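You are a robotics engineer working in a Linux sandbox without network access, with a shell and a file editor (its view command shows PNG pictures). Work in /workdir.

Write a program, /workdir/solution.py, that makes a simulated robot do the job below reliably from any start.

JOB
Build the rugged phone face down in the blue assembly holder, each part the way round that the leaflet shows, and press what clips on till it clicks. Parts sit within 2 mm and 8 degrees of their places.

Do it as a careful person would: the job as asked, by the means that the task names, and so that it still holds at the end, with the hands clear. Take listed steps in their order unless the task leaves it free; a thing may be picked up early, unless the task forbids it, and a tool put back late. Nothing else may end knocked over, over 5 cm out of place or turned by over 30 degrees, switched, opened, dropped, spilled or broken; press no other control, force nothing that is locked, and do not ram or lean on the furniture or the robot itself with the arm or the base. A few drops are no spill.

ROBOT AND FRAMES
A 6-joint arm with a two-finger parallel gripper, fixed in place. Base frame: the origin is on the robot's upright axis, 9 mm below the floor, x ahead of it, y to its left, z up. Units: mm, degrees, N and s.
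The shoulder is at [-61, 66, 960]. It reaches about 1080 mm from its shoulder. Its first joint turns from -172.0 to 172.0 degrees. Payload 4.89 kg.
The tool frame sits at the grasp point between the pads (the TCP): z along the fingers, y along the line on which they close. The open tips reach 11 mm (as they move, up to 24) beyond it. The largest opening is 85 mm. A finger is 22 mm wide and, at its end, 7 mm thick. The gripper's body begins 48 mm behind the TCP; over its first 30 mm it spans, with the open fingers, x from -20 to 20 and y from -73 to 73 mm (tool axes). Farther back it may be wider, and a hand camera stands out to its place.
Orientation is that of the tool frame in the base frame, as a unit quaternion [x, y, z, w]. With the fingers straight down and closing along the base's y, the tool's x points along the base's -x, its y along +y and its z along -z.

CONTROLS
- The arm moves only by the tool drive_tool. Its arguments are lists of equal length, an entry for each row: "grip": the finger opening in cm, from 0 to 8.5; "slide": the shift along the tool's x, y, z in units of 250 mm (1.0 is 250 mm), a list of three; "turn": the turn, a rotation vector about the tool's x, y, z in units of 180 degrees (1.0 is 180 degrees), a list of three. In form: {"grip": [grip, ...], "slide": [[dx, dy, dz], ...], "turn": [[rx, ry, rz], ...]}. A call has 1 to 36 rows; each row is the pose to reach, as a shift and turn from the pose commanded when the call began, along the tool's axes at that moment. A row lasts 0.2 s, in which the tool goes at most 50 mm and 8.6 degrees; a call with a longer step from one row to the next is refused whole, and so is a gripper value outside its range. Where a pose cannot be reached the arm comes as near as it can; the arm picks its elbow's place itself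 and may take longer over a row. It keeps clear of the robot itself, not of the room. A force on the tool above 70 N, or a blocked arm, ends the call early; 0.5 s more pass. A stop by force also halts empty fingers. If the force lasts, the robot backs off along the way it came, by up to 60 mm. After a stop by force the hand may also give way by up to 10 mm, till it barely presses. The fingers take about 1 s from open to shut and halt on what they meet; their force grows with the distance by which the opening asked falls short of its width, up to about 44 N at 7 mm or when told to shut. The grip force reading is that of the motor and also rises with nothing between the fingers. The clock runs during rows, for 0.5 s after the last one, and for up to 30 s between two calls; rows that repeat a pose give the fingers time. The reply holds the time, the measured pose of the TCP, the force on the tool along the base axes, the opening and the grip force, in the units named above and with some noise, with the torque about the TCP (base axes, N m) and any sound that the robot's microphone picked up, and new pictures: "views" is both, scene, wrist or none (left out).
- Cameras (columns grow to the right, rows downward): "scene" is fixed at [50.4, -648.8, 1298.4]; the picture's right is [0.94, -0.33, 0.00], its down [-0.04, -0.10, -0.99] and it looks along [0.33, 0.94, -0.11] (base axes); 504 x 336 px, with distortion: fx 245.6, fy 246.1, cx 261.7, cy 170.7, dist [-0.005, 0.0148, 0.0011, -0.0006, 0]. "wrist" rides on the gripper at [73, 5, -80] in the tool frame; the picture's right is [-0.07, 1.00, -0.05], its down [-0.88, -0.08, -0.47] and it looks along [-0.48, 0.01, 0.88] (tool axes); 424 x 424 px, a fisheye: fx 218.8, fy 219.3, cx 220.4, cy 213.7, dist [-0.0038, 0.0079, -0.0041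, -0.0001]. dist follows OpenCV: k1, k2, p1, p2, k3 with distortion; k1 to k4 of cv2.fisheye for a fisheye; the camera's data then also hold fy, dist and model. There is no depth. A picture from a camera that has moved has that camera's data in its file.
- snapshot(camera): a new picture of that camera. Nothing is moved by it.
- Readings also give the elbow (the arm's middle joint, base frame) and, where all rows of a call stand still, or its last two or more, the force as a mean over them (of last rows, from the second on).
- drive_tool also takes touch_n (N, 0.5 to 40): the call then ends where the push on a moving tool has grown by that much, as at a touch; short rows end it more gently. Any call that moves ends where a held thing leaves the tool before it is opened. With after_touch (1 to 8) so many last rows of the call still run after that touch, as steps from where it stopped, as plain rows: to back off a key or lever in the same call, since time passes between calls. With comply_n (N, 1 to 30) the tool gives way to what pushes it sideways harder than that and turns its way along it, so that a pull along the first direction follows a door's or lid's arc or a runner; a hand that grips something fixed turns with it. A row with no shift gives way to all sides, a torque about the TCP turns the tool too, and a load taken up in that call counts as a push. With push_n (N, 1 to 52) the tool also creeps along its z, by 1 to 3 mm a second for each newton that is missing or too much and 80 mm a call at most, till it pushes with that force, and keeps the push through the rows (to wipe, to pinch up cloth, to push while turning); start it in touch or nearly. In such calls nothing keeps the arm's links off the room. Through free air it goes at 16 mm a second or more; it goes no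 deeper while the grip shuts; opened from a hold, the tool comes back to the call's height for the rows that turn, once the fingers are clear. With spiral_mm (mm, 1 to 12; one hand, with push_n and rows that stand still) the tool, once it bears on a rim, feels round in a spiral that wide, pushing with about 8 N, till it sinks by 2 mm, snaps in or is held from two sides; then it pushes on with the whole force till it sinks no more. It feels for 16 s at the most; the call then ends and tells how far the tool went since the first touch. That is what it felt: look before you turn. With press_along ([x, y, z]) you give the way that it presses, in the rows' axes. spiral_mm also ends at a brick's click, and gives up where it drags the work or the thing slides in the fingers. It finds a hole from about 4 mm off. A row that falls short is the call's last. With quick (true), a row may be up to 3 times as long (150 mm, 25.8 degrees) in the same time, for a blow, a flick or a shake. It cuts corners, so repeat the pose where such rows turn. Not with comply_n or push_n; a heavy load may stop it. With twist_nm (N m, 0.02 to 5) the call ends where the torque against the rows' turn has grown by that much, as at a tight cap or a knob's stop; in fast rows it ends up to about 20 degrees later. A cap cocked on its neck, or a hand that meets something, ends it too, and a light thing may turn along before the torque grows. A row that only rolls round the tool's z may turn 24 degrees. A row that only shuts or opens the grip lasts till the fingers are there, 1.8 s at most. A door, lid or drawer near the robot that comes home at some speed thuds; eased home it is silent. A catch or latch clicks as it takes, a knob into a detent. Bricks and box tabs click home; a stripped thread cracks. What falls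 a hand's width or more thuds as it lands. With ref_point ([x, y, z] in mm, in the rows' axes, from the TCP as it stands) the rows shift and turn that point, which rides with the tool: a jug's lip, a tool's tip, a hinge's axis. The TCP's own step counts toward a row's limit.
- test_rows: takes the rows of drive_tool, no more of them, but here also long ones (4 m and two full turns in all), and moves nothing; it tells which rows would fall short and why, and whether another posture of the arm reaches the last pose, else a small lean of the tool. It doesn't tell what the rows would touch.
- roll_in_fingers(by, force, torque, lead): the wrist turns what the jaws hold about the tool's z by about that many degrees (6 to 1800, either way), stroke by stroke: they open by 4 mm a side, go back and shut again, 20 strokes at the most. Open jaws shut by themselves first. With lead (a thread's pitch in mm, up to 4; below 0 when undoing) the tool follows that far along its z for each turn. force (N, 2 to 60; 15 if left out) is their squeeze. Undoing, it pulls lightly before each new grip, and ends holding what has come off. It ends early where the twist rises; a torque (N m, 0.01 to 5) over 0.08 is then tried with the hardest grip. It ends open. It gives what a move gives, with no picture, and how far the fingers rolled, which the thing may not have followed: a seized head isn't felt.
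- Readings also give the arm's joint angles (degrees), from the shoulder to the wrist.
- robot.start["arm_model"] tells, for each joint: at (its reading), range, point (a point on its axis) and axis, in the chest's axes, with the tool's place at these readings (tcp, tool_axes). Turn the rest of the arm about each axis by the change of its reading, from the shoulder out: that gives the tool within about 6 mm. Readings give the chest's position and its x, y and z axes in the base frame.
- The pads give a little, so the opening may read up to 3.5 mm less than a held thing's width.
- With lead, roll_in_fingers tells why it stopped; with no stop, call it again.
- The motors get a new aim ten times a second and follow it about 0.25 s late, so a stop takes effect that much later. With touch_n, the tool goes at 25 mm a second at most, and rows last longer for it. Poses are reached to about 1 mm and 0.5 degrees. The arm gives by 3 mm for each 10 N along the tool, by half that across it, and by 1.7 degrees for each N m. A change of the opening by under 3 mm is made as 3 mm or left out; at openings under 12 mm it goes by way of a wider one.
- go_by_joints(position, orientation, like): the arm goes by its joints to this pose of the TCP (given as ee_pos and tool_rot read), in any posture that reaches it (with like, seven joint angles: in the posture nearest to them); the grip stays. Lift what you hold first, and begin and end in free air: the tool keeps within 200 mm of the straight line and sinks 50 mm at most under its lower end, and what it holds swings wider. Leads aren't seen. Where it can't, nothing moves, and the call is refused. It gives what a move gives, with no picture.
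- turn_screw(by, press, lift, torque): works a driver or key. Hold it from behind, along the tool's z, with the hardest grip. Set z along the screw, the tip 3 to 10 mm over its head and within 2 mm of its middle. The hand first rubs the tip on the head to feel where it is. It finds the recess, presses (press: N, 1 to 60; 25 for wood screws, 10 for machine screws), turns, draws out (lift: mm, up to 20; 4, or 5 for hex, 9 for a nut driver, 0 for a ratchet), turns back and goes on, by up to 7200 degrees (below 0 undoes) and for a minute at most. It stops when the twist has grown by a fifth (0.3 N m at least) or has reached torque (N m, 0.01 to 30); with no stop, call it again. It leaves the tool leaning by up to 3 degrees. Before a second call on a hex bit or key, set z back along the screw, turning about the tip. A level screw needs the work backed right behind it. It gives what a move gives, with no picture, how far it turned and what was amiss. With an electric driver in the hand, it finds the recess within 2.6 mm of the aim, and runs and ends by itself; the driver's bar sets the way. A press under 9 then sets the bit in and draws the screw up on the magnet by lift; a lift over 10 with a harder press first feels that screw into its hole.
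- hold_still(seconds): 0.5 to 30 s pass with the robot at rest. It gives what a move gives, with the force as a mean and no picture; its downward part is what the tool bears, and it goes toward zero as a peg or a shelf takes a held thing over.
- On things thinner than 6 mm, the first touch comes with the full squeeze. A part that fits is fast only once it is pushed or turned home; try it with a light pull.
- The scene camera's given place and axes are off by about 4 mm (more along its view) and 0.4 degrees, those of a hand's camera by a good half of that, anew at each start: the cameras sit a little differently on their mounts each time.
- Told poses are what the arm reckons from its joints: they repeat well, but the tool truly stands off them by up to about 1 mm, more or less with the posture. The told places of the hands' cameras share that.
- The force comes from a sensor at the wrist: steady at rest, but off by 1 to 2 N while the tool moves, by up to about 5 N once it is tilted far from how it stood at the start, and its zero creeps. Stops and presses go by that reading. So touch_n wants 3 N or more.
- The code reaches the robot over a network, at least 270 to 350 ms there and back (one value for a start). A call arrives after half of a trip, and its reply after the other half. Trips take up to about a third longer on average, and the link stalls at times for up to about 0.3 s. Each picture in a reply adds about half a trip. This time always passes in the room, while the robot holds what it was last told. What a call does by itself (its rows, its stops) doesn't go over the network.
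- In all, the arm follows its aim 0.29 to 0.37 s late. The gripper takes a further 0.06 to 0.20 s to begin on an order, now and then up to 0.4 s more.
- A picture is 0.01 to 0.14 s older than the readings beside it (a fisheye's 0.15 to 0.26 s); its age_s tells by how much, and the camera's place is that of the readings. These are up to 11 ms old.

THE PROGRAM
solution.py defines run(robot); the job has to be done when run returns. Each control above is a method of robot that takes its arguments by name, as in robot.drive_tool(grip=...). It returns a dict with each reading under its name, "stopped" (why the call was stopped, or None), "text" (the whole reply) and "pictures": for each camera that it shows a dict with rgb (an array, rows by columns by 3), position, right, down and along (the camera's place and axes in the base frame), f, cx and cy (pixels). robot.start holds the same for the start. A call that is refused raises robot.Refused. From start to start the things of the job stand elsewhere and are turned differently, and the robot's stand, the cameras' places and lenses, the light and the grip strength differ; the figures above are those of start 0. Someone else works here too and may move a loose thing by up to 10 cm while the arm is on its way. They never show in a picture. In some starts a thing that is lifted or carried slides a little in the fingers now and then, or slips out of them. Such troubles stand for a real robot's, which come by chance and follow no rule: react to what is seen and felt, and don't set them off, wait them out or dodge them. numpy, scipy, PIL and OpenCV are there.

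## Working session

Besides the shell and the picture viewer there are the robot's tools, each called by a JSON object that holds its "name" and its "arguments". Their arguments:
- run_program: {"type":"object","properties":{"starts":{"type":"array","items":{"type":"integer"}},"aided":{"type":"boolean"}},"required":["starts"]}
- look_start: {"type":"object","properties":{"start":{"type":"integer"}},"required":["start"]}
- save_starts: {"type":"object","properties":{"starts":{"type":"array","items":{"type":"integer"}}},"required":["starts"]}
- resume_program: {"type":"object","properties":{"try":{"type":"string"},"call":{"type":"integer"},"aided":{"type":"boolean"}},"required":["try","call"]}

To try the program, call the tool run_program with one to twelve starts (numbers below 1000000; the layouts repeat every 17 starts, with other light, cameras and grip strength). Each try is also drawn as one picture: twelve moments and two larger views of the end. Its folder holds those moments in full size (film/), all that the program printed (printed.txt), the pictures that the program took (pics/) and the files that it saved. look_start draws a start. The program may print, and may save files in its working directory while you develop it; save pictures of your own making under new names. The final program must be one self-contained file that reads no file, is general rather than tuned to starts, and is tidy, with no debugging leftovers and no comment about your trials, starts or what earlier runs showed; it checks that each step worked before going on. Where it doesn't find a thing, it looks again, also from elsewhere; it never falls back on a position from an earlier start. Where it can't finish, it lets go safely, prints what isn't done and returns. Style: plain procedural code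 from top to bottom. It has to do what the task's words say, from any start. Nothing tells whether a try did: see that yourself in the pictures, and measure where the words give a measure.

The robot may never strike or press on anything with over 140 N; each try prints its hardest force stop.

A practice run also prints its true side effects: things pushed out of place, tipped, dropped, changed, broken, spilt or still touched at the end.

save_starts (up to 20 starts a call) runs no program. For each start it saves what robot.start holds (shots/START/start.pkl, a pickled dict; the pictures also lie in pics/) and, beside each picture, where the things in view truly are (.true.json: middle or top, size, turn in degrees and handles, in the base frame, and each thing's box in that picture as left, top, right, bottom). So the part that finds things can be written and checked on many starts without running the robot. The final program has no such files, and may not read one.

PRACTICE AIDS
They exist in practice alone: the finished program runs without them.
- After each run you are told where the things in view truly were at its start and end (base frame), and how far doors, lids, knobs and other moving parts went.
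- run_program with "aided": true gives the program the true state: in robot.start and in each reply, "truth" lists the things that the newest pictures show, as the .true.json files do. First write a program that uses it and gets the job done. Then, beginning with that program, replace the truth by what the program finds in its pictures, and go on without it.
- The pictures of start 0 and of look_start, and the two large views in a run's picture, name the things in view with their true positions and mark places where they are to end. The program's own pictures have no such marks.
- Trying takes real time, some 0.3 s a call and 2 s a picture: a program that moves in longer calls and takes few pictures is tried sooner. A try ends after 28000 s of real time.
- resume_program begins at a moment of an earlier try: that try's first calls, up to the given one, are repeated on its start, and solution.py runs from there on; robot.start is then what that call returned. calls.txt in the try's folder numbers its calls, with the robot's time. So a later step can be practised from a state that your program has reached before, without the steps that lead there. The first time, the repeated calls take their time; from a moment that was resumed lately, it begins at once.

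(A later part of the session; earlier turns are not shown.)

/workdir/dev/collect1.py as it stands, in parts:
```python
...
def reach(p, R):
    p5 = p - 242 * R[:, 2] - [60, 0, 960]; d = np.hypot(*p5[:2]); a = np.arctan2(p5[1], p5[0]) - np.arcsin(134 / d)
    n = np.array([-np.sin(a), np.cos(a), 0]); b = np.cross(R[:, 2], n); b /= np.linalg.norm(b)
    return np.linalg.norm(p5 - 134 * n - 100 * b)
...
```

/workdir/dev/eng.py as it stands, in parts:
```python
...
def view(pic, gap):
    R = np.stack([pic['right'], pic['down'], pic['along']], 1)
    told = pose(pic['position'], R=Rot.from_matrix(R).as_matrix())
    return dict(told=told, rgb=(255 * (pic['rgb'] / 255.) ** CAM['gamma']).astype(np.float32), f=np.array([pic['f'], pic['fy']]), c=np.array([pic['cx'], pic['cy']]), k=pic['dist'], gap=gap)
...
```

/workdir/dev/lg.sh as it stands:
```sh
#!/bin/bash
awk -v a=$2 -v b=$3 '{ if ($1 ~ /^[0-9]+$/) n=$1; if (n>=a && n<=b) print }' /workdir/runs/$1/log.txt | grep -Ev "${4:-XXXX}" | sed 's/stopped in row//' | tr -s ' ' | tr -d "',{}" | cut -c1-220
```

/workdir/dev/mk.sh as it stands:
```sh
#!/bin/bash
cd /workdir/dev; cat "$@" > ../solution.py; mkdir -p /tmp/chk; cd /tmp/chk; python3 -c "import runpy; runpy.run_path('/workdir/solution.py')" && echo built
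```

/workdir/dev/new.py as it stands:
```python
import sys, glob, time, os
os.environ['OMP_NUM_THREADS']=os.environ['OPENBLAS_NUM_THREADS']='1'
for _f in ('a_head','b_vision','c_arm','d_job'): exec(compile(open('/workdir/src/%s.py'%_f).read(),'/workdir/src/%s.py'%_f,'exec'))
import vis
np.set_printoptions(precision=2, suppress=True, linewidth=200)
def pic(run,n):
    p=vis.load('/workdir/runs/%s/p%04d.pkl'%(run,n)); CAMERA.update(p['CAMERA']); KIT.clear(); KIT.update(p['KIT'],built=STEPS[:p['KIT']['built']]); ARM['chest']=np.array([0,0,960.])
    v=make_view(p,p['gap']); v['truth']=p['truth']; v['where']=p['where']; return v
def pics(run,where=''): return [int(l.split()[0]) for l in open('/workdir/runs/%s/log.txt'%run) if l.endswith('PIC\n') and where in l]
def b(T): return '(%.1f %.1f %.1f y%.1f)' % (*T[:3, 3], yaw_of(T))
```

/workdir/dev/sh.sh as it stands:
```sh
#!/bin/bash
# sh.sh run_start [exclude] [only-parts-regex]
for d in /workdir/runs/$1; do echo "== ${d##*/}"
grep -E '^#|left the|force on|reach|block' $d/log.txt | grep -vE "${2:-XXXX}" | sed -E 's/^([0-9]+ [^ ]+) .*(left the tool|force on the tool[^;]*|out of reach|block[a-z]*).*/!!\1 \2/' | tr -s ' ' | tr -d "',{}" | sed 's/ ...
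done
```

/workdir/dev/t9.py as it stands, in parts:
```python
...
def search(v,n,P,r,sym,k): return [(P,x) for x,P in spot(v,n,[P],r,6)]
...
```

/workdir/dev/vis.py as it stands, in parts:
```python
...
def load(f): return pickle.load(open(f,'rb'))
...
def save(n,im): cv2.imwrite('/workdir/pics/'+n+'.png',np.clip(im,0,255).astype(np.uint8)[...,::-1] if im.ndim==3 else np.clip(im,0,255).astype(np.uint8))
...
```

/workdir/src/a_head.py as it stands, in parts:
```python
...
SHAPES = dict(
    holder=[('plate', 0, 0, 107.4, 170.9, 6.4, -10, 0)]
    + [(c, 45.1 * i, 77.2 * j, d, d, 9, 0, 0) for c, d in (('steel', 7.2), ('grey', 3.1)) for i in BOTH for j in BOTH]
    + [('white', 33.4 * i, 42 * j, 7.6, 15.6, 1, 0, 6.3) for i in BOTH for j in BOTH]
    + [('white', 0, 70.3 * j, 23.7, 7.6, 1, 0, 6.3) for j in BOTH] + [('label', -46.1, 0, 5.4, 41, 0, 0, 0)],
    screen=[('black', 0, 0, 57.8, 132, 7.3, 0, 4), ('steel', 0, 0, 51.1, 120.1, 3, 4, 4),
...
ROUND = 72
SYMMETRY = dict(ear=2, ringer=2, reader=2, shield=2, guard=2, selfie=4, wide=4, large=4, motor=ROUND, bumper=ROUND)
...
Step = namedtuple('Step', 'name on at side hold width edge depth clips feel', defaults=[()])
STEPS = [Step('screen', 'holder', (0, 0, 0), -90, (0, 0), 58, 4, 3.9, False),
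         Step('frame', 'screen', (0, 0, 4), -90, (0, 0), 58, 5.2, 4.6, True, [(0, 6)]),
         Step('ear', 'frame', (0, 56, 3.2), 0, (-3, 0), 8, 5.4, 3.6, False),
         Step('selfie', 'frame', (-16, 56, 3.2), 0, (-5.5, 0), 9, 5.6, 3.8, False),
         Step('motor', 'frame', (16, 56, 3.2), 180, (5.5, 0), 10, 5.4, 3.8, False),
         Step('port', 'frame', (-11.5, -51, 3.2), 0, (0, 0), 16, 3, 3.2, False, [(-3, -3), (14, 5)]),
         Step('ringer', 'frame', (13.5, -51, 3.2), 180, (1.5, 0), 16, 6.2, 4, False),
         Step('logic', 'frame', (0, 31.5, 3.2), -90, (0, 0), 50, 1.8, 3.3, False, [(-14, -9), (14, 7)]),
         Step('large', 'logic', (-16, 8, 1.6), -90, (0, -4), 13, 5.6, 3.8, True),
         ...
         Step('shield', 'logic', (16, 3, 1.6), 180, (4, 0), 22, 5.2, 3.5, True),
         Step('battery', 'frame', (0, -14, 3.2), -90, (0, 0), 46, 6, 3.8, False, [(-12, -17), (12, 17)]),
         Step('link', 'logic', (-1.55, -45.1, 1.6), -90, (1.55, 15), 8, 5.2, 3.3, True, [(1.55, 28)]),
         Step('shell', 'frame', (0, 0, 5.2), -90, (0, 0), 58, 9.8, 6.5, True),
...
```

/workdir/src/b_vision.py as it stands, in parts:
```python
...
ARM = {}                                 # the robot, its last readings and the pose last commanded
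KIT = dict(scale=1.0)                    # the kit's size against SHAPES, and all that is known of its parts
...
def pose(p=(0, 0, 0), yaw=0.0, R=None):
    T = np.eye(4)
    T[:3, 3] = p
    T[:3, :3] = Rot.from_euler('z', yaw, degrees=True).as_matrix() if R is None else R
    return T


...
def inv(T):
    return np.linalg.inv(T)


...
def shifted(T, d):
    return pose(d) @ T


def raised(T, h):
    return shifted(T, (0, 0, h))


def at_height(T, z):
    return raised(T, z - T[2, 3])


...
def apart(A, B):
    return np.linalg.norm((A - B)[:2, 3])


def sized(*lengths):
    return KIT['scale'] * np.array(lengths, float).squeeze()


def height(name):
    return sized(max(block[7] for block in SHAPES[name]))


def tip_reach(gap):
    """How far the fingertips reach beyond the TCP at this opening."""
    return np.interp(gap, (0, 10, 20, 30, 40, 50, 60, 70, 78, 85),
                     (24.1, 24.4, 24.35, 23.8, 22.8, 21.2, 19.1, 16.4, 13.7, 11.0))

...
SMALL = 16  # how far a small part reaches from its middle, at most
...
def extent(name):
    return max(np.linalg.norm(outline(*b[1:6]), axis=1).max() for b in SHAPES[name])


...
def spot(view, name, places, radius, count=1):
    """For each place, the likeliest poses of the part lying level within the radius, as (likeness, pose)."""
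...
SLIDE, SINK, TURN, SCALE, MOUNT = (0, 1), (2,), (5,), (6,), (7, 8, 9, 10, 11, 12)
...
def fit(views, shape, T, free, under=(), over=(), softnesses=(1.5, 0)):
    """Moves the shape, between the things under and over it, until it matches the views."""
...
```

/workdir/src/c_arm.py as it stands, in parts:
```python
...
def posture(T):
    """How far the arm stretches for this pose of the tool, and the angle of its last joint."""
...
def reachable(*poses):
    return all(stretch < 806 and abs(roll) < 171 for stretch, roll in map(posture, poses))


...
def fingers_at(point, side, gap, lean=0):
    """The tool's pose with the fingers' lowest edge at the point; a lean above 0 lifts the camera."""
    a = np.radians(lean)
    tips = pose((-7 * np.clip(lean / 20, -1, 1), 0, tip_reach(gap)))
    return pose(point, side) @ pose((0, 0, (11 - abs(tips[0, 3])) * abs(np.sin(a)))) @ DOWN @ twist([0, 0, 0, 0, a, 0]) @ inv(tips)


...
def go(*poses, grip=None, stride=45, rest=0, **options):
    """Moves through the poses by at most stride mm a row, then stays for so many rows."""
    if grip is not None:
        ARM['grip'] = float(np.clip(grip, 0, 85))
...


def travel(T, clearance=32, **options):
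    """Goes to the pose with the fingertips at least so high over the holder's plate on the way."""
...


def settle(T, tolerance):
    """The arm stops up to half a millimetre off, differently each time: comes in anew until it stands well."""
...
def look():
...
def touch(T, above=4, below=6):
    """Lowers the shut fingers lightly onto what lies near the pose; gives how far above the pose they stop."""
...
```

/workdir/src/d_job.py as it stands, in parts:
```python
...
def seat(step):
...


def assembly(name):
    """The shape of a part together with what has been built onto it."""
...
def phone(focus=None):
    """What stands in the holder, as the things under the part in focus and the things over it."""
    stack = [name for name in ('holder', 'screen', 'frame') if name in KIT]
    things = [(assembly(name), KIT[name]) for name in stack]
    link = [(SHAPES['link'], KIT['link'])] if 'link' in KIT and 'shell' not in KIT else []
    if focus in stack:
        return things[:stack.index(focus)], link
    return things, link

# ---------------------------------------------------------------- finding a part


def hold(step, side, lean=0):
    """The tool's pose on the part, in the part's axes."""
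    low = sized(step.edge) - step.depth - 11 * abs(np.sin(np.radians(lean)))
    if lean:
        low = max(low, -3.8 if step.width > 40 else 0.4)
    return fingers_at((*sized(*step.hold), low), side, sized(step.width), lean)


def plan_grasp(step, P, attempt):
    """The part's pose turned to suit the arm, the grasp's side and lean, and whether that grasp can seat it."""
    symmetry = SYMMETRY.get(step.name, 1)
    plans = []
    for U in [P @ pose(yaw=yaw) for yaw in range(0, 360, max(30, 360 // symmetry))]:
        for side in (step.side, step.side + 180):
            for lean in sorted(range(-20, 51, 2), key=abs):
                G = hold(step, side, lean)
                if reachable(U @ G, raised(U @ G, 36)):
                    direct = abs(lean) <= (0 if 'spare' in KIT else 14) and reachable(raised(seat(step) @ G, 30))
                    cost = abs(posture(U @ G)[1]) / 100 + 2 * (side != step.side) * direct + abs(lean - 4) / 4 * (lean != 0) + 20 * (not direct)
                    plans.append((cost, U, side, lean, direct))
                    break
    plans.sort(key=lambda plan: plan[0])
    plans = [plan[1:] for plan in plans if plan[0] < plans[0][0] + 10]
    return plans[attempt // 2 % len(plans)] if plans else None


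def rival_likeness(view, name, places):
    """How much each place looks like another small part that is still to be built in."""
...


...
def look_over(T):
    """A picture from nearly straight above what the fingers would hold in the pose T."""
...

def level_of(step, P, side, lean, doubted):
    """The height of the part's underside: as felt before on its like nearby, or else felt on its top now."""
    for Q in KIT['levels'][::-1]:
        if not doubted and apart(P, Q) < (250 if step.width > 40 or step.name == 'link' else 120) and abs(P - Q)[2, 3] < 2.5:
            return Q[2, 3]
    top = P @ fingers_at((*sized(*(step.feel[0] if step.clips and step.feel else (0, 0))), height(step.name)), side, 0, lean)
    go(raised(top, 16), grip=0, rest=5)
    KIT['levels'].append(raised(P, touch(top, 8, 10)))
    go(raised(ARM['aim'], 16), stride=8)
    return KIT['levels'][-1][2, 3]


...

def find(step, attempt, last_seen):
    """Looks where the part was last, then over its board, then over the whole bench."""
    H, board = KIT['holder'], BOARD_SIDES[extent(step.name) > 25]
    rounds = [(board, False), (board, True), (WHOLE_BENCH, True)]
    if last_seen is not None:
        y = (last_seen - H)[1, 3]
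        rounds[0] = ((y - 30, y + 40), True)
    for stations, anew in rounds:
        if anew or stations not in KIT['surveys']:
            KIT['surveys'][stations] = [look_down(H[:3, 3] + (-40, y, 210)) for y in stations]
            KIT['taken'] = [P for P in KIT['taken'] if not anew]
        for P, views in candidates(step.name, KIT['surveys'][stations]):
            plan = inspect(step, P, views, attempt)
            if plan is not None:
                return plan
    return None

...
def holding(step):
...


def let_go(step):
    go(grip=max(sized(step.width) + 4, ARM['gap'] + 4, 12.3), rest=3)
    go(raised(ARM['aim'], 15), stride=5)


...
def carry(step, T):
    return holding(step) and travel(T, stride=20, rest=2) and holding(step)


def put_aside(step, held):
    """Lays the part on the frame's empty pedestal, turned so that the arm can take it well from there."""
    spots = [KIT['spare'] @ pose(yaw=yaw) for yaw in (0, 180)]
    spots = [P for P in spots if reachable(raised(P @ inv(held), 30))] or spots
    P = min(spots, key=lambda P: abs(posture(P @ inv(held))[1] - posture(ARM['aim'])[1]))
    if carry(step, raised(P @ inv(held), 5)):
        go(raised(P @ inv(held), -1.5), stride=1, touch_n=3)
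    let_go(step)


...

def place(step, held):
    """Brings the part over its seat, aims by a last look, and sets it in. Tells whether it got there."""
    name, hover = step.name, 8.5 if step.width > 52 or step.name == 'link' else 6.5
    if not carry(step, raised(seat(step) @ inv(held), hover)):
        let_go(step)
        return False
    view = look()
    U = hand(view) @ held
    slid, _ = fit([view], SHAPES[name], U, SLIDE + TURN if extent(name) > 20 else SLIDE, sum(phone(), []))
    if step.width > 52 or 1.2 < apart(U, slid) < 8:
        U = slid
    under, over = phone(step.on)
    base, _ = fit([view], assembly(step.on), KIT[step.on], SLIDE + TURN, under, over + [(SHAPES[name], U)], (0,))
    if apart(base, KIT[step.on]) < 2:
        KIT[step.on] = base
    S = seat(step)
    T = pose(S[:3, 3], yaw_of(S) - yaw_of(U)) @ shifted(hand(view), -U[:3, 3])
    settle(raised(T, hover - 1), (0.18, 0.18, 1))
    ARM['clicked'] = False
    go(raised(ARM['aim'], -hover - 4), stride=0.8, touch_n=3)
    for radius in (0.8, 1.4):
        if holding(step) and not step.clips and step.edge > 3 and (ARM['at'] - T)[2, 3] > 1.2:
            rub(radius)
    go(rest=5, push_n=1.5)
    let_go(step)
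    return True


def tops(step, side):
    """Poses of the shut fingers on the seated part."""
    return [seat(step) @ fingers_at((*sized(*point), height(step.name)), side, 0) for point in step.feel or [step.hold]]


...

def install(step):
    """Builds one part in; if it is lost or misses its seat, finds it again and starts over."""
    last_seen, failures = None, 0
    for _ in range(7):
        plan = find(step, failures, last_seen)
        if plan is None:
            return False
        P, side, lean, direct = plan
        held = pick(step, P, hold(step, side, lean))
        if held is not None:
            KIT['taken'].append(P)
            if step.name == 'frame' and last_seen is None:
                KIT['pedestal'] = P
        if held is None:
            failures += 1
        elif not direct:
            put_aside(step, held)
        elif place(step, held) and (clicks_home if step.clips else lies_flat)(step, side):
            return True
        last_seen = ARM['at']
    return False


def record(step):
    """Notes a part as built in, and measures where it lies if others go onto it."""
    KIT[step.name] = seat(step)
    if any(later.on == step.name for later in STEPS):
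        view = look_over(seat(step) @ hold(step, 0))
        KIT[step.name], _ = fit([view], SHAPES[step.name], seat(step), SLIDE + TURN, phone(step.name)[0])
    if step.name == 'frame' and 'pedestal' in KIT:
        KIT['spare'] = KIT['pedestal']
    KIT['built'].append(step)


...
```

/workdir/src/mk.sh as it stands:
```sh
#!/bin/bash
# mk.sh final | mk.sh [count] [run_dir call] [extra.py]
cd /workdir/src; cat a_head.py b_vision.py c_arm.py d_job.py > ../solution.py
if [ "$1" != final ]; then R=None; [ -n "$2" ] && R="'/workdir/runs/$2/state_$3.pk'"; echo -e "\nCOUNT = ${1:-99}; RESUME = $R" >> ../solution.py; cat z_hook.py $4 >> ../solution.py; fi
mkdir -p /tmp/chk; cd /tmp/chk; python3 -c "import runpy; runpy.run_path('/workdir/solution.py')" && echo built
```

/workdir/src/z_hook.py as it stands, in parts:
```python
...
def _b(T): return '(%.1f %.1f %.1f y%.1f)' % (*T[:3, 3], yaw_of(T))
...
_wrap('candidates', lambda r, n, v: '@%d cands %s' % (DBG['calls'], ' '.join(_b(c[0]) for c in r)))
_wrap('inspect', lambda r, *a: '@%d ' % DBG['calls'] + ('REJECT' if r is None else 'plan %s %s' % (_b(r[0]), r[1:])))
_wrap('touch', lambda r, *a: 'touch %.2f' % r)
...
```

```bash
cd /workdir/dev; ./sh.sh 021_start1
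```

```text
== 021_start1
fit3(-.65 -1.05 -6.39 y0.3) q0.91; fit9(.68 -2.58 2.89 y-.1) q0.94; touch .40; fit9(.04 .02 0 y0.0) q0.87; holder (732.2 449.6 747.1 y-84.9) s0.982 STATE holder 30 wall 36 cpu 10
@36 cands (616.0 736.1 750.5 y-78.9) (767.2 589.8 750.5 y103.6) (766.0 591.1 750.5 y103.6); spot .67; fit1(.95 1.44 0 y0.3) q0.90; fit3(-.04 -.02 -.23 y-.0) q0.93; touch -.14; fit1(.06 .16 0 y0.0) q0.91; fit1(.01 -.09 0 y-.0) q0.92; fit2(.01 -.05 0 y-.0) q0.92; @44 plan (615.2 735.4 750.2 y-78.6) (-90 -4 True); picked gap 56.9; fit1(-.06 -.02 0 y-.0) q0.92; fit1(.02 -.13 0 y-.1) q0.82; RUB .8; RUB 1.4; @57 placed; touch -.03; fit1(.28 .25 0 y0.1) q0.93; STATE screen 63 wall 106 cpu 28
@63 cands (631.0 651.1 750.5 y-78.9) (739.7 674.8 750.5 y103.6) (761.0 668.6 750.5 y-167.7); spot .61; fit1(-.69 1.11 0 y0.4) q0.91; fit3(-.02 -.08 -.91 y-.0) q0.94; fit1(.01 .11 0 y0.0) q0.92; fit1(.24 .04 0 y0.0) q0.93; fit2(.10 .03 0 y0.0) q0.92; @67 plan (632.0 651.9 750.2 y-78.5) (-90 0 True); picked gap 56.9; fit1(-.04 .14 0 y-.2) q0.93; fit1(2.31 -.49 0 y-1.9) q0.93; @81 placed; touch 1.26; click; fit1(.02 -.37 0 y0.0) q0.93; STATE frame 93 wall 175 cpu 42
@99 cands (773.0 261.0 750.5 y98.2) (720.9 300.3 750.5 y98.2) (720.7 300.0 750.5 y98.2); spot .98; fit1(.08 -.08 0 y-3.0) q0.90; fit3(-.25 .03 -1.01 y0.0) q0.92; touch 1.47; fit1(.35 -.03 0 y-.0) q0.90; fit1(-.28 .15 0 y-.0) q0.90; fit2(-.05 .06 0 y-.1) q0.89; @107 plan (773.2 260.4 751.0 y-81.8) (0 0 True); picked gap 7.9; fit1(-1.13 .01 0 y-.0) q0.78; fit1(-.33 -.36 0 y-.0) q0.85; RUB .8; @123 placed; touch -.18; STATE ear 127 wall 231 cpu 53
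@127 cands (764.5 313.3 750.5 y0.0) (774.9 215.4 750.5 y36.0) (773.4 211.6 750.5 y72.0); spot .90; fit1(.26 .03 0 y-7.7) q0.89; fit3(.01 -.02 .11 y0.0) q0.90; fit1(.08 0 0 y-.1) q0.89; fit1(.03 .19 0 y0.0) q0.53; fit2(.01 .05 0 y0.6) q0.70; @131 plan (765.3 313.4 751.0 y-172.2) (0 0 True); picked gap 8.9; fit1(-.27 -.08 0 y-.0) q0.64; fit1(-.41 .63 0 y-.0) q0.90; @147 placed; touch -.46; STATE selfie 151 wall 269 cpu 62
@151 cands (781.6 207.8 750.5 y0.0) (780.7 208.7 750.5 y0.0) (721.7 300.0 750.5 y0.0); spot .99; fit1(-.23 -.22 0 y0.0) q0.96; fit3(.37 .02 -1.94 y0.0) q0.90; fit1(-.46 -.04 0 y0.0) q0.95; fit1(.42 -.40 0 y0.0) q0.66; fit2(.03 -.09 0 y0.0) q0.75; @155 plan (780.7 208.1 751.0 y0.0) (180 0 True); picked gap 9.6; fit1(.67 .03 0 y0.0) q0.85; fit1(.27 -.61 0 y0.1) q0.92; @169 placed; touch -.08; STATE motor 173 wall 305 cpu 68
@173 cands (716.0 306.7 750.5 y-83.1); spot .96; fit1(-.13 -.08 0 y-.2) q0.90; fit3(-.21 .08 -.35 y0.0) q0.93; fit1(.33 -.07 0 y0.1) q0.90; fit1(-.30 .21 0 y-.0) q0.74; fit2(-.03 .06 0 y0.1) q0.81; @177 plan (716.7 306.0 751.0 y-81.5) (0 0 True); picked gap 15.6; fit1(-.90 .09 0 y-.0) q0.74; fit1(.02 .52 0 y-.2) q0.87; @193 placed; touch -.17; touch -2.27; NOTFLAT; @205 cands (681.7 456.7 750.5 y-83.1); spot .91; fit1(-.63 -1.02 0 y2.2) q0.74; fit3(.79 .23 3.84 y0.0) q0.82; touch -.57; fit1(.01 -.06 0 y0.7) q0.76; fit1(-.27 .30 0 y0.0) q0.71; fit2(-.07 .26 0 y-.5) q0.71; @213 plan (681.8 456.6 753.8 y-85.9) (0 0 True); PICKFAIL; @232 cands (681.4 455.9 750.5 y-83.1); spot .87; fit1(-.28 -.28 0 y1.9) q0.67; fit3(.76 .01 3.25 y-.0) q0.81; touch .11; fit1(.04 .01 0 y1.0) q0.71; fit1(-.61 .02 0 y0.0) q0.72; fit2(-.07 .01 0 y0.4) q0.68; @240 plan (681.9 456.2 753.9 y-85.0) (0 0 True); !!243 pick left the tool; PICKFAIL; @249 cands (681.5 456.3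 750.5 y-83.1); spot .88; fit1(.33 .01 0 y2.5) q0.70; fit3(-.76 -.31 3.37 y-.0) q0.81; touch -.01; fit1(.00 .14 0 y-.1) q0.75; fit1(-.19 .10 0 y-.0) q0.71; fit2(-.08 .06 0 y0.5) q0.71; @257 plan (682.0 456.8 753.9 y-85.3) (180 0 True); !!260 pick left the tool; PICKFAIL; @266 cands (681.6 456.4 750.5 y-83.1); spot .89; fit1(.52 -.23 0 y2.7) q0.71; fit3(-.99 -.12 4.05 y-.0) q0.81; touch -.68; fit1(.23 .01 0 y0.2) q0.72; fit1(.02 -.04 0 y-.0) q0.69; fit2(.01 0 0 y-.1) q0.70; @274 plan (681.9 456.6 753.9 y-85.5) (180 0 True); PICKFAIL; @293 cands (680.5 457.1 750.5 y-83.1); spot .89; fit1(-.75 -.20 0 y1.1) q0.68; fit3(1.25 .39 5.02 y-.0) q0.86; touch -.26; fit1(-.06 -.16 0 y1.2) q0.76; fit1(-.24 .26 0 y0.0) q0.76; fit2(-.06 .16 0 y-.8) q0.73; @301 plan (680.7 456.7 755.3 y-86.8) (0 0 True); PICKFAIL; @320 cands (682.0 456.1 750.5 y-83.1); spot .90; fit1(-.67 -.38 0 y0.9) q0.72; fit3(.90 .06 3.74 y0.0) q0.82; touch -.37; fit1(-.08 .04 0 y0.9) q0.74; fit1(-.04 .13 0 y0.0) q0.70; fit2(-.02 .07 0 y0.1) q0.72; @328 plan (681.8 456.6 753.9 y-86.4) (0 0 True); !!331 pick left the tool; PICKFAIL; END
```

```bash
cd /workdir/src; python3 - <<'E'
import re
def sub(f,a,b,n=1):
    s=open(f).read(); assert s.count(a)>=1,(f,a); open(f,'w').write(s.replace(a,b))
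sub('a_head.py',"Step('frame', 'screen', (0, 0, 4), -90, (0, 0), 58, 5.2, 4.6, True, [(0, 6)])","Step('frame', 'holder', (0, 0, 4), -90, (0, 0), 58, 5.2, 4.6, True, [(0, 6, 5)])")
sub('a_head.py',"[(-3, -3), (14, 5)]","[(-3, -3, 5.8), (14, 5, 3.7)]")
sub('a_head.py',"[(-14, -9), (14, 7)]","[(-14, -9, 3), (14, 7, 3)]")
sub('a_head.py',"[(-12, -17), (12, 17)]","[(-12, -17, 6), (12, 17, 6)]")
sub('a_head.py',"[(1.55, 28)]","[(1.55, 28, 5.2)]")
sub('d_job.py',"""(*sized(*(step.feel[0] if step.clips and step.feel else (0, 0))), height(step.name))""","""sized(*step.feel[0]) if step.clips and step.feel else (0, 0, height(step.name))""")
sub('d_job.py',"""    return [seat(step) @ fingers_at((*sized(*point), height(step.name)), side, 0) for point in step.feel or [step.hold]]""",
"""    points = [sized(*point) for point in step.feel] or [(*sized(*step.hold), height(step.name))]
    return [seat(step) @ fingers_at(point, side, 0) for point in points]""")
sub('d_job.py',"""    return things, link

""","""    return things, link


def realign(view, name, held=()):
    \"\"\"Moves the known poses of all that stands in the holder so that one thing among it matches the view.\"\"\"
    under, over = phone(name)
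    before = KIT[name]
    T, _ = fit([view], assembly(name), before, SLIDE + TURN, under, [*over, *held], (0,))
    if apart(T, before) < 2:
        KIT.update({each: T @ inv(before) @ KIT[each] for each in SHAPES if each in KIT})

""")
sub('d_job.py',"""    under, over = phone(step.on)
    base, _ = fit([view], assembly(step.on), KIT[step.on], SLIDE + TURN, under, over + [(SHAPES[name], U)], (0,))
    if apart(base, KIT[step.on]) < 2:
        KIT[step.on] = base
""","""    realign(view, 'holder' if step.width > 52 else step.on, [(SHAPES[name], U)])
""")
sub('d_job.py',"""        view = look_over(seat(step) @ hold(step, 0))
""","""        view = look_over(seat(step) @ hold(step, 0))
        realign(view, 'holder' if step.width > 52 else step.on, [(SHAPES[step.name], seat(step))])
""")
sub('d_job.py',"""    return holding(step) and travel(T, stride=20, rest=2) and holding(step)""",
"""    clearance = max(19, (seat(step) - KIT['holder'])[2, 3] + 13)
    return holding(step) and travel(T, clearance, stride=20, rest=2) and holding(step)""")
sub('d_job.py',"""step.edge > 3 and (ARM['at'] - T)[2, 3] > 1.2:""","""step.edge > 4 and (ARM['at'] - T)[2, 3] > 1.2:""")
E
./mk.sh 99 021_start1 173
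```

```text
built
```

{"name": "resume_program", "arguments": {"try": "021_start1", "call": 173, "aided": true}}

```text
start 1: the program ran to its end; ended at 701 s after 107 calls; force stops 0; side effects: none; picture: runs/022_start1/film.png
truly, at the start (base frame, mm): touch screen module middle [614.0, 736.0, 752.0], turned -78.0 degrees; logic board middle [747.0, 765.0, 752.0], turned 86.0 degrees; rugged phone battery middle [763.0, 679.0, 753.0], turned -78.0 degrees; metal mid frame middle [631.0, 652.0, 753.0], turned -78.0 degrees; orange back shell middle [648.0, 569.0, 755.0], turned -78.0 degrees
truly, at the end (base frame, mm): touch screen module middle [732.0, 450.0, 749.0], turned -85.0 degrees; logic board middle [747.0, 765.0, 752.0], turned 86.0 degrees; red selfie camera middle [785.0, 470.0, 757.0], turned 5.0 degrees; ear speaker middle [786.0, 455.0, 757.0], turned -85.0 degrees; coin motor middle [788.0, 439.0, 757.0], turned -167.0 degrees; ringer speaker middle [683.0, 432.0, 757.0], turned -85.0 degrees; rugged phone battery middle [763.0, 679.0, 753.0], turned -78.0 degrees; metal mid frame middle [732.0, 450.0, 754.0], turned -85.0 degrees; orange link strip middle [780.0, 596.0, 753.0], turned -78.0 degrees; orange back shell middle [648.0, 569.0, 755.0], turned -78.0 degrees; black rubber bumper middle [666.0, 302.0, 754.0], turned -83.0 degrees; phone parts board middle [684.0, 663.0, 747.0], turned -78.0 degrees; leaflet middle [1018.0, 469.0, 874.0], turned -98.0 degrees; module board middle [752.0, 231.0, 744.0], turned -82.0 degrees
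failed logic
```

```bash
cd /workdir/dev; ./sh.sh 022_start1; ./lg.sh 022_start1 225 245 '^#'
```

```text
== 022_start1
@179 cands (716.3 306.6 750.5 y-83.1); spot .97; fit1(-.21 .25 0 y-.6) q0.89; fit3(.01 .10 .25 y0.0) q0.94; fit1(.07 -.09 0 y-.1) q0.89; fit1(-.36 .30 0 y0.0) q0.83; fit2(-.09 .10 0 y0.3) q0.85; @183 plan (716.6 306.1 751.0 y-81.9) (0 0 True); picked gap 15.6; fit1(-.64 .06 0 y0.0) q0.67; fit1(-.10 .58 0 y-.2) q0.86; @195 placed; touch -.27; touch -.31; STATE port 203 wall 278 cpu 16
@203 cands (833.1 170.8 750.5 y105.9) (787.9 155.7 750.5 y95.3) (728.7 219.2 750.5 y10.6); spot -.07; @205 REJECT; spot .81; fit1(-.11 .20 0 y-2.7) q0.82; fit3(.13 .01 -.52 y0.0) q0.89; fit1(-.24 -.02 0 y0.1) q0.82; fit1(.18 .06 0 y0.0) q0.86; fit2(.04 .03 0 y-.0) q0.83; @209 plan (788.4 155.6 751.0 y-81.8) (180 0 True); picked gap 15.6; fit1(.49 .03 0 y-.0) q0.76; fit1(.33 .39 0 y0.0) q0.89; @223 placed; touch -.26; STATE ringer 227 wall 322 cpu 25
@233 cands (747.1 763.9 750.5 y83.1) (765.0 678.9 750.5 y103.8) (773.7 782.3 750.5 y-76.2); @233 REJECT; spot .41; fit1(2.17 -.87 0 y-2.1) q0.39; @236 REJECT; @236 REJECT; @243 cands (747.7 764.3 750.5 y83.1) (764.1 679.3 750.5 y103.8) (773.8 782.5 750.5 y-76.2); @243 REJECT; spot .39; fit1(1.99 -.47 0 y-2.0) q0.38; @246 REJECT; @246 REJECT; @269 cands (747.1 764.9 750.5 y83.1) (804.7 577.3 750.5 y-173.1) (764.1 678.6 750.5 y103.8); @269 REJECT; spot .42; fit1(.37 -2.17 0 y4.7) q0.56; fit3(1.19 .35 3.90 y-.0) q0.53; touch -10.35; fit1(.44 -.89 0 y-.1) q0.58; fit1(-.14 4.09 0 y0.0) q0.64; @277 REJECT; spot .40; fit1(.55 -1.50 0 y-2.0) q0.37; @280 REJECT; END
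225 lies_flat/touch 528.0 [683.8 430.4 787.8] F [0.0 0.1 -0.1] gap 0.0 0.0 48.0 
226 lies_flat/touch 530.1 touch_n: 3 [683.8 430.6 784.1] F [0.1 0.0 0.8] gap 0.0 0.0 48.3 6: TOUCH
227 lies_flat 531.5 [683.9 430.3 795.7] F [0.1 -0.4 -0.5] gap 0.0 0.0 48.4 
228 look_down 534.9 [693.6 595.9 877.0] F [-0.2 -0.4 -0.6] gap 85.0 85.2 0.0 
229 look_down PIC
230 look_down 537.2 [679.9 642.7 876.6] F [0.1 0.2 -0.4] gap 85.0 85.2 0.0 
231 look_down PIC
232 look_down 539.2 [646.8 667.0 877.0] F [0.1 -0.1 -0.2] gap 85.0 85.2 0.1 
233 look_down PIC
234 inspect/look_over/travel 565.7 [730.2 669.8 803.9] F [-1.0 -0.6 -0.5] gap 85.0 85.2 0.0 
235 inspect/look_over/travel 566.9 [730.2 669.7 803.9] F [-0.9 -0.4 -0.9] gap 85.0 85.2 0.2 
236 inspect/look_over PIC
237 look_down 576.3 [692.7 596.5 877.4] F [0.3 0.1 -0.1] gap 85.0 85.2 0.1 
238 look_down 577.5 [693.2 596.5 877.2] F [0.2 0.2 -0.2] gap 85.0 85.2 0.0 
239 look_down PIC
240 look_down 579.8 [678.8 643.4 876.4] F [-0.2 -0.1 -0.6] gap 85.0 85.2 0.0 
241 look_down PIC
242 look_down 581.8 [645.8 668.0 876.8] F [0.1 0.3 0.1] gap 85.0 85.2 0.0 
243 look_down PIC
244 inspect/look_over/travel 607.2 [729.0 669.3 803.3] F [-1.3 -0.4 -0.7] gap 85.0 85.2 0.0 
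245 inspect/look_over/travel 608.4 [728.9 669.3 803.4] F [-1.3 -0.4 -0.7] gap 85.0 85.2 0.0 
```

```bash
cd /workdir/dev; cat > t13.py <<'E'
from new import *
v=pic('022_start1',233)
print([ (t['name'],t.get('middle'),t.get('turn')) for t in v['truth']] if isinstance(v['truth'],list) else v['truth'])
st=STEPS[7]; P=pose((747.1,763.9,750.2),86)
for side in (-90,90):
  for lean in range(-40,70,10):
    G=hold(st,side,lean); print(side,lean,np.round(posture(P@G)),np.round(posture(raised(P@G,36))),np.round(posture(raised(seat(st)@G,30))))
E
python3 t13.py; ls ../shots | head -30; python3 - <<'E'
import json,glob
for s in range(17):
    L=[]
    for f in glob.glob('/workdir/shots/%d/pics/*.true.json'%s)+glob.glob('/workdir/shots/%d/*.true.json'%s):
        d=json.load(open(f)); L+=d if isinstance(d,list) else d.get('things',[])
    print(s,[(t['middle'],t.get('turn')) for t in L if 'logic' in t['name']][:1])
E
```

```text
[('touch screen module', None, None), ('logic board', None, None), ('ear speaker', None, None), ('ringer speaker', None, None), ('green port board', None, None), ('rugged phone battery', None, None), ('metal mid frame', None, None), ('white card reader', None, None), ('orange link strip', None, None), ('orange back shell', None, None), ('phone parts board', None, None), ('leaflet', None, None)]
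-90 -40 [1045. -146.] [1048. -146.] [604.  19.]
-90 -30 [1011. -143.] [1014. -143.] [627.  19.]
-90 -20 [ 978. -140.] [ 981. -140.] [658.  20.]
-90 -10 [ 948. -137.] [ 951. -137.] [692.  19.]
-90 0 [ 920. -135.] [ 923. -135.] [730.  19.]
-90 10 [ 894. -134.] [ 897. -134.] [771.  17.]
-90 20 [ 872. -133.] [ 873. -133.] [813.  16.]
-90 30 [ 852. -132.] [ 852. -132.] [858.  14.]
-90 40 [ 839. -132.] [ 837. -132.] [902.  12.]
-90 50 [ 833. -132.] [ 830. -132.] [943.  10.]
-90 60 [ 838. -135.] [ 833. -135.] [981.   8.]
90 -40 [839.  48.] [837.  48.] [ 902. -168.]
90 -30 [852.  48.] [852.  48.] [ 858. -166.]
90 -20 [872.  47.] [873.  47.] [ 813. -164.]
90 -10 [894.  46.] [897.  46.] [ 771. -163.]
90 0 [920.  45.] [923.  45.] [ 730. -161.]
90 10 [948.  43.] [951.  43.] [ 692. -161.]
90 20 [978.  40.] [981.  40.] [ 658. -160.]
90 30 [1011.   37.] [1014.   37.] [ 627. -161.]
90 40 [1045.   34.] [1048.   34.] [ 604. -161.]
90 50 [1079.   29.] [1081.   29.] [ 592. -163.]
90 60 [1113.   24.] [1114.   24.] [ 591. -166.]
0
1
10
11
12
13
14
15
16
2
3
4
5
6
7
8
9
0 []Traceback (most recent call last):
  File "<stdin>", line 6, in <module>
KeyError: 'middle'
```

```bash
cd /workdir/dev; cat > t14.py <<'E'
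from new import *
ims=[]
for n in (233,236):
    v=pic('022_start1',n); ims.append(cv2.resize(v['rgb'][::-1,::-1],(700,700),interpolation=cv2.INTER_CUBIC))
vis.save('a',255*(np.clip(np.hstack(ims),0,255)/255)**.8)
print(v['truth'][0])
E
python3 t14.py; python3 - <<'E'
import json,glob
for s in range(17):
    L=[]
    for f in glob.glob('/workdir/shots/%d/pics/*.true.json'%s)+glob.glob('/workdir/shots/%d/*.true.json'%s):
        d=json.load(open(f)); L+=d if isinstance(d,list) else d.get('things',[])
    o={}
    for t in L:
        for k in ('logic','battery','screen','link','parts board'):
            if k in t['name']: o[k]=[v for kk,v in t.items() if kk not in('name','box','size','handles','size_mm','bbox')][:2]
    print(s,str(o).replace('.0','').replace("'",""))
E
```

```text
{'name': 'touch screen module', 'centre': [732.0, 450.0, 749.0], 'size': [57.0, 129.0, 4.0], 'yaw': -85.0, 'tilt': 0, 'foot_top_z': [747.0, 751.0]}
0 {screen: [[572, 721, 764], -89], battery: [[710, 636, 765], -89]}
1 {screen: [[614, 736, 752], -78], logic: [[747, 765, 752], 86], battery: [[763, 679, 753], -78]}
2 {screen: [[741, 563, 759], 86], logic: [[876, 549, 759], -91], battery: [[864, 466, 760], -95], link: [[856, 385, 760], -95]}
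3 {screen: [[660, 572, 751], -89], logic: [[794, 578, 751], 75], battery: [[793, 492, 752], -89], link: [[795, 409, 752], -89]}
4 {screen: [[561, 670, 746], -86], logic: [[692, 679, 745], 105], battery: [[701, 593, 747], -86], link: [[707, 508, 746], -86]}
5 {screen: [[593, 706, 751], -74], logic: [[717, 741, 750], -74], battery: [[739, 662, 752], -74], link: [[761, 584, 751], -74], parts board: [[665, 641, 746], -74]}
6 {screen: [[486, 649, 759], -86], logic: [[618, 660, 758], 114], battery: [[621, 577, 760], -86], link: [[627, 497, 759], -86], parts board: [[544, 571, 754], -86]}
7 {screen: [[547, 758, 760], 94], logic: [[686, 766, 759], -88], battery: [[687, 680, 761], -87], link: [[691, 598, 760], -87], parts board: [[608, 676, 755], -87]}
8 {screen: [[676, 523, 750], -91], logic: [[809, 524, 749], -95], battery: [[811, 435, 751], -91], link: [[810, 350, 750], -91], parts board: [[704, -278, 743], -95]}
9 {screen: [[710, 600, 752], -91], logic: [[839, 600, 752], 71], battery: [[837, 517, 753], -91], link: [[835, 437, 753], -91], parts board: [[696, -160, 746], -96]}
10 {screen: [[761, 503, 755], -102], logic: [[893, 469, 755], 84], battery: [[875, 391, 756], -102], parts board: [[712, -329, 749], -97]}
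11 {screen: [[624, 725, 745], -92], logic: [[751, 722, 744], 100], battery: [[751, 640, 746], -92], link: [[748, 560, 745], -92], parts board: [[669, -112, 738], -91]}
12 {screen: [[623, 615, 752], -85], logic: [[754, 629, 751], -88], battery: [[765, 541, 753], -85], link: [[771, 457, 752], -85], parts board: [[748, -162, 745], -84]}
13 {screen: [[604, 673, 753], -71], logic: [[723, 712, 753], -88], battery: [[752, 638, 754], -71], link: [[778, 562, 754], -71]}
14 {screen: [[524, 653, 755], -90], logic: [[652, 656, 755], -87], battery: [[651, 573, 756], -90], link: [[652, 494, 756], -90], parts board: [[628, -111, 748], -85]}
15 {screen: [[556, 650, 762], -66], logic: [[674, 706, 762], -84], battery: [[707, 629, 763], -66], link: [[740, 557, 763], -66], parts board: [[705, -146, 756], -86]}
16 {screen: [[539, 732, 763], -85], battery: [[675, 651, 764], -87], link: [[679, 570, 763], -87]}
```

View /workdir/pics/a.png

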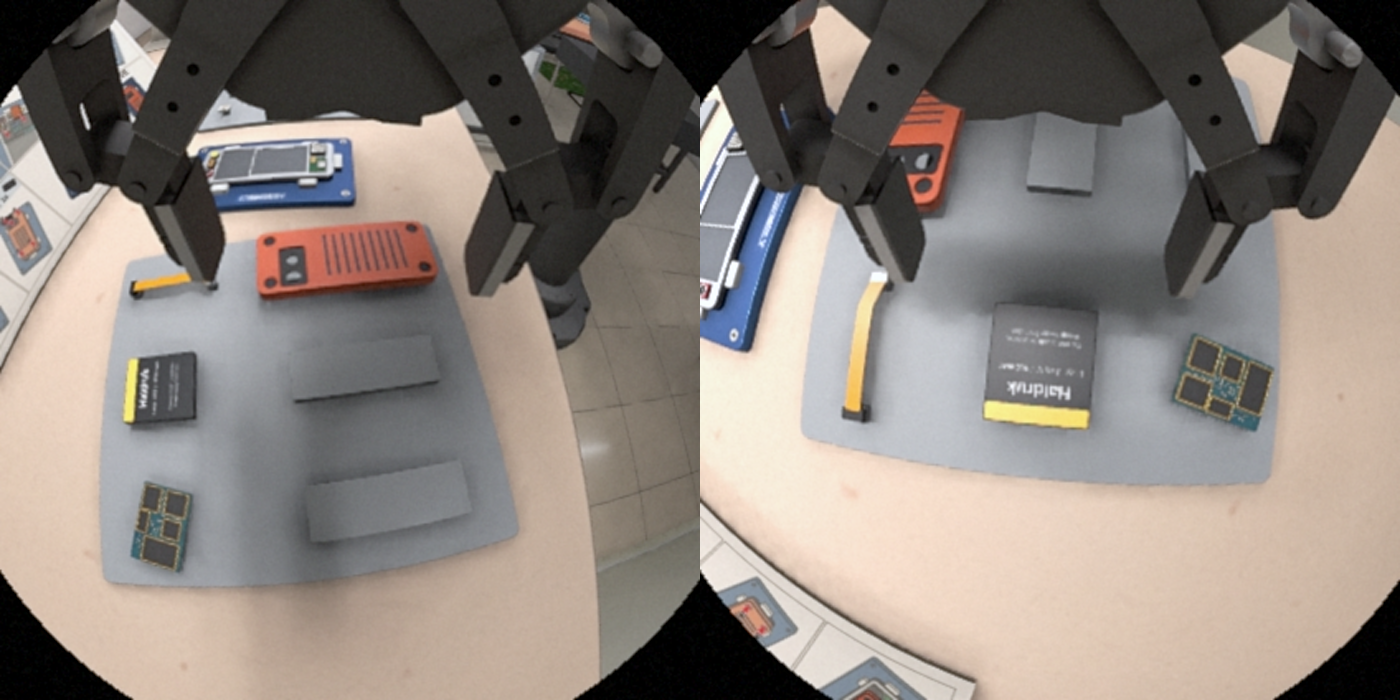

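```bash
cd /workdir/src; cat > ../dev/ed.py <<'E'
import re
def sub(f,a,b):
    f='/workdir/src/'+f; s=open(f).read(); assert s.count(a)>=1,(f,a); open(f,'w').write(s.replace(a,b))
def func(f,name,new):
    f='/workdir/src/'+f; s=open(f).read(); m=re.search(r'^def %s\(.*?(?=\n\n\n(def|@)|\n\n# ---|\Z)'%name,s,re.S|re.M); assert m,name
    open(f,'w').write(s[:m.start()]+new.strip('\n')+('\n' if m.end()==len(s) else '')+s[m.end():])
E
cd ../dev; python3 - <<'E'
from ed import *
D='d_job.py'
func(D,'hold','''
# direct: whether the arm can seat the part with this grasp, rather than only bring it nearer.
Grasp = namedtuple('Grasp', 'side lean width direct')


def hold(step, grasp):
    """The tool's pose on the part, in the part's axes."""
    low = sized(step.edge) - step.depth - 11 * abs(np.sin(np.radians(grasp.lean)))
    if grasp.lean:
        low = max(low, -3.6 if step.width > 40 else 0.4)
    return fingers_at((*sized(*step.hold), low), grasp.side, grasp.width, grasp.lean)


def pinches(step):
    """The sides from which the part can be pinched, each with the width between the fingers and a cost."""
    ways = [(step.side, sized(step.width), 0), (step.side + 180, sized(step.width), 2)]
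    if step.hold == (0, 0) and extent(step.name) < 40:
        for side, width in zip((90, 0, 270, 180), sized(*SHAPES[step.name][0][3:5] * 2)):
            ways += [(side + skew, (width + 8 * abs(np.sin(np.radians(skew)))) / np.cos(np.radians(skew)), 20 + abs(skew) / 2)
                     for skew in range(-21, 22, 7)]
    return ways
''')
func(D,'plan_grasp','''
def plan_grasp(step, P, failures):
    """The part's pose, turned to suit the arm if it looks the same so, and the grasp; or None if it is out of reach."""
    plans = []
    for U in [P @ pose(yaw=yaw) for yaw in range(0, 360, max(30, 360 // SYMMETRY.get(step.name, 1)))]:
        for side, width, cost in pinches(step):
            for lean in sorted(range(-20, 51, 2), key=abs):
                G = hold(step, Grasp(side, lean, width, False))
                if reachable(U @ G, raised(U @ G, 36)):
                    upright = abs(lean) <= (0 if step.name == 'logic' else 8 if 'spare' in KIT else 16)
                    direct = cost < 20 and upright and reachable(raised(seat(step) @ G, 30))
                    cost = (cost if direct else max(cost, 19)) + abs(posture(U @ G)[1]) / 100 + max(lean / 4, -lean / 3)
                    plans.append((cost, U, Grasp(side, lean, width, direct)))
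                    break
    plans.sort(key=lambda plan: plan[0])
    plans = [plan[1:] for plan in plans if plan[0] < plans[0][0] + 10]
    return plans[failures // 2 % len(plans)] if plans else None
''')
func(D,'level_of','''
def level_of(step, P, grasp, doubted):
    """The height of the part's underside: as felt before on its like nearby, or else felt on its top now."""
    for Q in KIT['levels'][::-1]:
        if not doubted and apart(P, Q) < (250 if extent(step.name) > 25 else 120) and abs(P - Q)[2, 3] < 2.5:
            return Q[2, 3]
    point = sized(*step.feel[0]) if step.clips and step.feel else (0, 0, height(step.name))
    top = P @ fingers_at(point, grasp.side, 0, grasp.lean)
    go(raised(top, 16), grip=0, rest=5)
    KIT['levels'].append(raised(P, touch(top, 8, 10)))
    go(raised(ARM['aim'], 16), stride=8)
    return KIT['levels'][-1][2, 3]
''')
func(D,'inspect','''
def inspect(step, P, far_views, failures):
    """Looks closely at a place. Gives the pose of the part there and the grasp for it, or None if it isn't there."""
    name, shape = step.name, SHAPES[step.name]
    free = SLIDE if SYMMETRY.get(name) == ROUND else SLIDE + TURN
    plan = plan_grasp(step, P, failures)
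    if plan is None:
        return None
    above = look_over(plan[0] @ hold(step, plan[1]))
    score, P = spot(above, name, [P], 12)[0]
    if score < max(0.15 if extent(name) < SMALL else 0.43, rival_likeness(above, name, [P])[0] - 0.08):
        return None
    turns = (0,) if name in SYMMETRY else (0, 180)
    P, quality = max((fit([above], shape, P @ pose(yaw=yaw), free) for yaw in turns), key=lambda result: result[1])
    plan = plan_grasp(step, P, failures)
    if quality < 0.6 or plan is None:
        return None
    P, grasp = plan
    P, _ = fit(far_views + [above], shape, P, SLIDE + SINK, softnesses=(2, 1))
    if abs(P - plan[0])[2, 3] > 22:
        return None
    P, _ = fit([above], shape, at_height(P, level_of(step, P, grasp, failures > 0)), free)
    go(raised(P @ hold(step, grasp), 14), grip=grasp.width + 25, rest=3)
    beside = look()
    Q, quality = fit([beside], shape, P, SLIDE)
    if quality < 0.4 or apart(P, Q) > 2.5:
        return None
    return fit([above, beside], shape, P, free, softnesses=(0,))[0], grasp
''')
func(D,'holding','''
def holding(grasp):
    return abs(ARM['gap'] - grasp.width) < min(4, 0.6 + 0.12 * grasp.width)
''')
func(D,'let_go','''
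def let_go(grasp):
    go(grip=max(grasp.width + 4, ARM['gap'] + 4, 12.3), rest=3)
    go(raised(ARM['aim'], 15), stride=5)
''')
func(D,'pick','''
def pick(step, P, grasp):
    """Takes hold of the part. Gives its pose in the tool's axes, or None."""
    G = hold(step, grasp)
    go(raised(P @ G, 10), grip=grasp.width + 7, rest=2)
    if go(P @ G, stride=2, touch_n=4):
        settle(P @ G, (0.8, 0.8, 0.25))
    off = (inv(P) @ ARM['at'] - G)[:3, 3]
    off -= G[:3, 1] * (G[:3, 1] @ off)  # the fingers centre the part between them
    if off[2] < 2.5:
        go(grip=grasp.width - (3.5 if step.name == 'link' else 6), rest=3)
    if holding(grasp) and go(raised(ARM['aim'], 12), stride=6):
        return inv(shifted(G, off))
    let_go(grasp)
    return None
''')
func(D,'carry','''
def carry(step, grasp, T):
    clearance = max(19, (seat(step) - KIT['holder'])[2, 3] + 13)
    return holding(grasp) and travel(T, clearance, stride=20, rest=2) and holding(grasp)
''')
func(D,'put_aside','''
def put_aside(step, grasp, held, pedestal):
    """Lays the part on an empty pedestal, turned so that the arm can take it well from there."""
    def cost(yaw):
        P = pedestal @ pose(yaw=yaw)
        T, plan = P @ inv(held), plan_grasp(step, P, 0)
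        return (not reachable(T, raised(T, 30)), not (plan and plan[1].direct),
                abs((yaw + 90) % 180 - 90) + abs(posture(T)[1] - posture(ARM['aim'])[1]) / 6)

    T = pedestal @ pose(yaw=min((a + b for a in (0, 180) for b in range(-18, 19, 6)), key=cost)) @ inv(held)
    if carry(step, grasp, raised(T, 7)):
        go(raised(T, -1.5), stride=1, touch_n=3)
    let_go(grasp)
''')
sub(D,"def place(step, held):","def place(step, grasp, held):")
sub(D,"carry(step, raised(seat(step) @ inv(held), hover))","carry(step, grasp, raised(seat(step) @ inv(held), hover))")
sub(D,"let_go(step)","let_go(grasp)")
sub(D,"holding(step)","holding(grasp)")
func(D,'install','''
def install(step):
    """Builds one part in; if it is lost or misses its seat, finds it again and starts over."""
    sources, last_seen, failures = [], None, 0
    for _ in range(7):
        plan = find(step, failures, last_seen)
        if plan is None:
            return False
        P, grasp = plan
        sources.append(P)
        held = pick(step, P, grasp)
        if held is None:
            failures += 1
        elif not grasp.direct:
            put_aside(step, grasp, held, KIT.get('spare', P))
        elif place(step, grasp, held) and (clicks_home if step.clips else lies_flat)(step, grasp.side):
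            KIT['taken'] += sources
            if step.name == 'frame':
                KIT['spare'] = sources[0]
            return True
        last_seen = ARM['at']
    return False
''')
sub(D,"""    if step.name == 'frame' and 'pedestal' in KIT:
        KIT['spare'] = KIT['pedestal']
""","")
sub(D,"def find(step, attempt, last_seen)","def find(step, failures, last_seen)")
sub(D,"inspect(step, P, views, attempt)","inspect(step, P, views, failures)")
sub('c_arm.py',"tips = pose((-7 * np.clip(lean / 20, -1, 1), 0, tip_reach(gap)))","tips = pose((-11 * np.clip(lean / 25, -1, 1), 0, tip_reach(gap)))")
sub('z_hook.py',"'plan %s %s' % (_b(r[0]), r[1:])","'plan %s s%d l%d w%.1f %s' % (_b(r[0]), *r[1])")
E
cat > t13.py <<'E'
from new import *
v=pic('022_start1',233)
st=STEPS[7]
for xy in ((747,765),(686,766),(839,600),(876,549),(790,790)):
  for yaw in (70,80,90,100,110,120):
    t=time.time(); p=plan_grasp(st,pose((*xy,750)),0) if 0 else plan_grasp(st,pose((*xy,750),yaw),0); print(p and (p[1].side,p[1].lean),end=' ')
  print(xy,time.time()-t)
E
python3 t13.py; cd ../src; ./mk.sh 99 022_start1 227
```

```text
(0, 34) (0, 38) (0, 46) (277, 42) (-90, 40) (-90, 34) (747, 765) 0.10182619094848633
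(0, 22) (0, 24) (0, 26) (-90, 28) (-90, 24) (-90, 22) (686, 766) 0.09639382362365723
(0, 22) (0, 26) (-90, 24) (-90, 22) (-90, 20) (90, -20) (839, 600) 0.08976912498474121
(0, 24) (-90, 28) (-90, 24) (-90, 20) (90, -20) (90, -20) (876, 549) 0.08930659294128418
None None None None None None (790, 790) 0.11152458190917969
built
```

{"name": "resume_program", "arguments": {"try": "022_start1", "call": 227, "aided": true}}

```text
start 1: the program ran to its end; ended at 697 s after 53 calls; force stops 0; side effects: none; picture: runs/023_start1/film.png
truly, at the start (base frame, mm): touch screen module middle [614.0, 736.0, 752.0], turned -78.0 degrees; logic board middle [747.0, 765.0, 752.0], turned 86.0 degrees; rugged phone battery middle [763.0, 679.0, 753.0], turned -78.0 degrees; metal mid frame middle [631.0, 652.0, 753.0], turned -78.0 degrees; orange back shell middle [648.0, 569.0, 755.0], turned -78.0 degrees
truly, at the end (base frame, mm): touch screen module middle [732.0, 450.0, 749.0], turned -85.0 degrees; logic board middle [747.0, 765.0, 752.0], turned 86.0 degrees; red selfie camera middle [785.0, 470.0, 757.0], turned 5.0 degrees; ear speaker middle [786.0, 455.0, 757.0], turned -85.0 degrees; coin motor middle [788.0, 439.0, 757.0], turned -167.0 degrees; ringer speaker middle [683.0, 432.0, 757.0], turned -85.0 degrees; rugged phone battery middle [763.0, 679.0, 753.0], turned -78.0 degrees; metal mid frame middle [732.0, 450.0, 754.0], turned -85.0 degrees; orange link strip middle [780.0, 596.0, 753.0], turned -78.0 degrees; orange back shell middle [648.0, 569.0, 755.0], turned -78.0 degrees; black rubber bumper middle [666.0, 302.0, 754.0], turned -83.0 degrees; phone parts board middle [684.0, 663.0, 747.0], turned -78.0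 degrees; leaflet middle [1018.0, 469.0, 874.0], turned -98.0 degrees; module board middle [752.0, 231.0, 744.0], turned -82.0 degrees
failed logic
```

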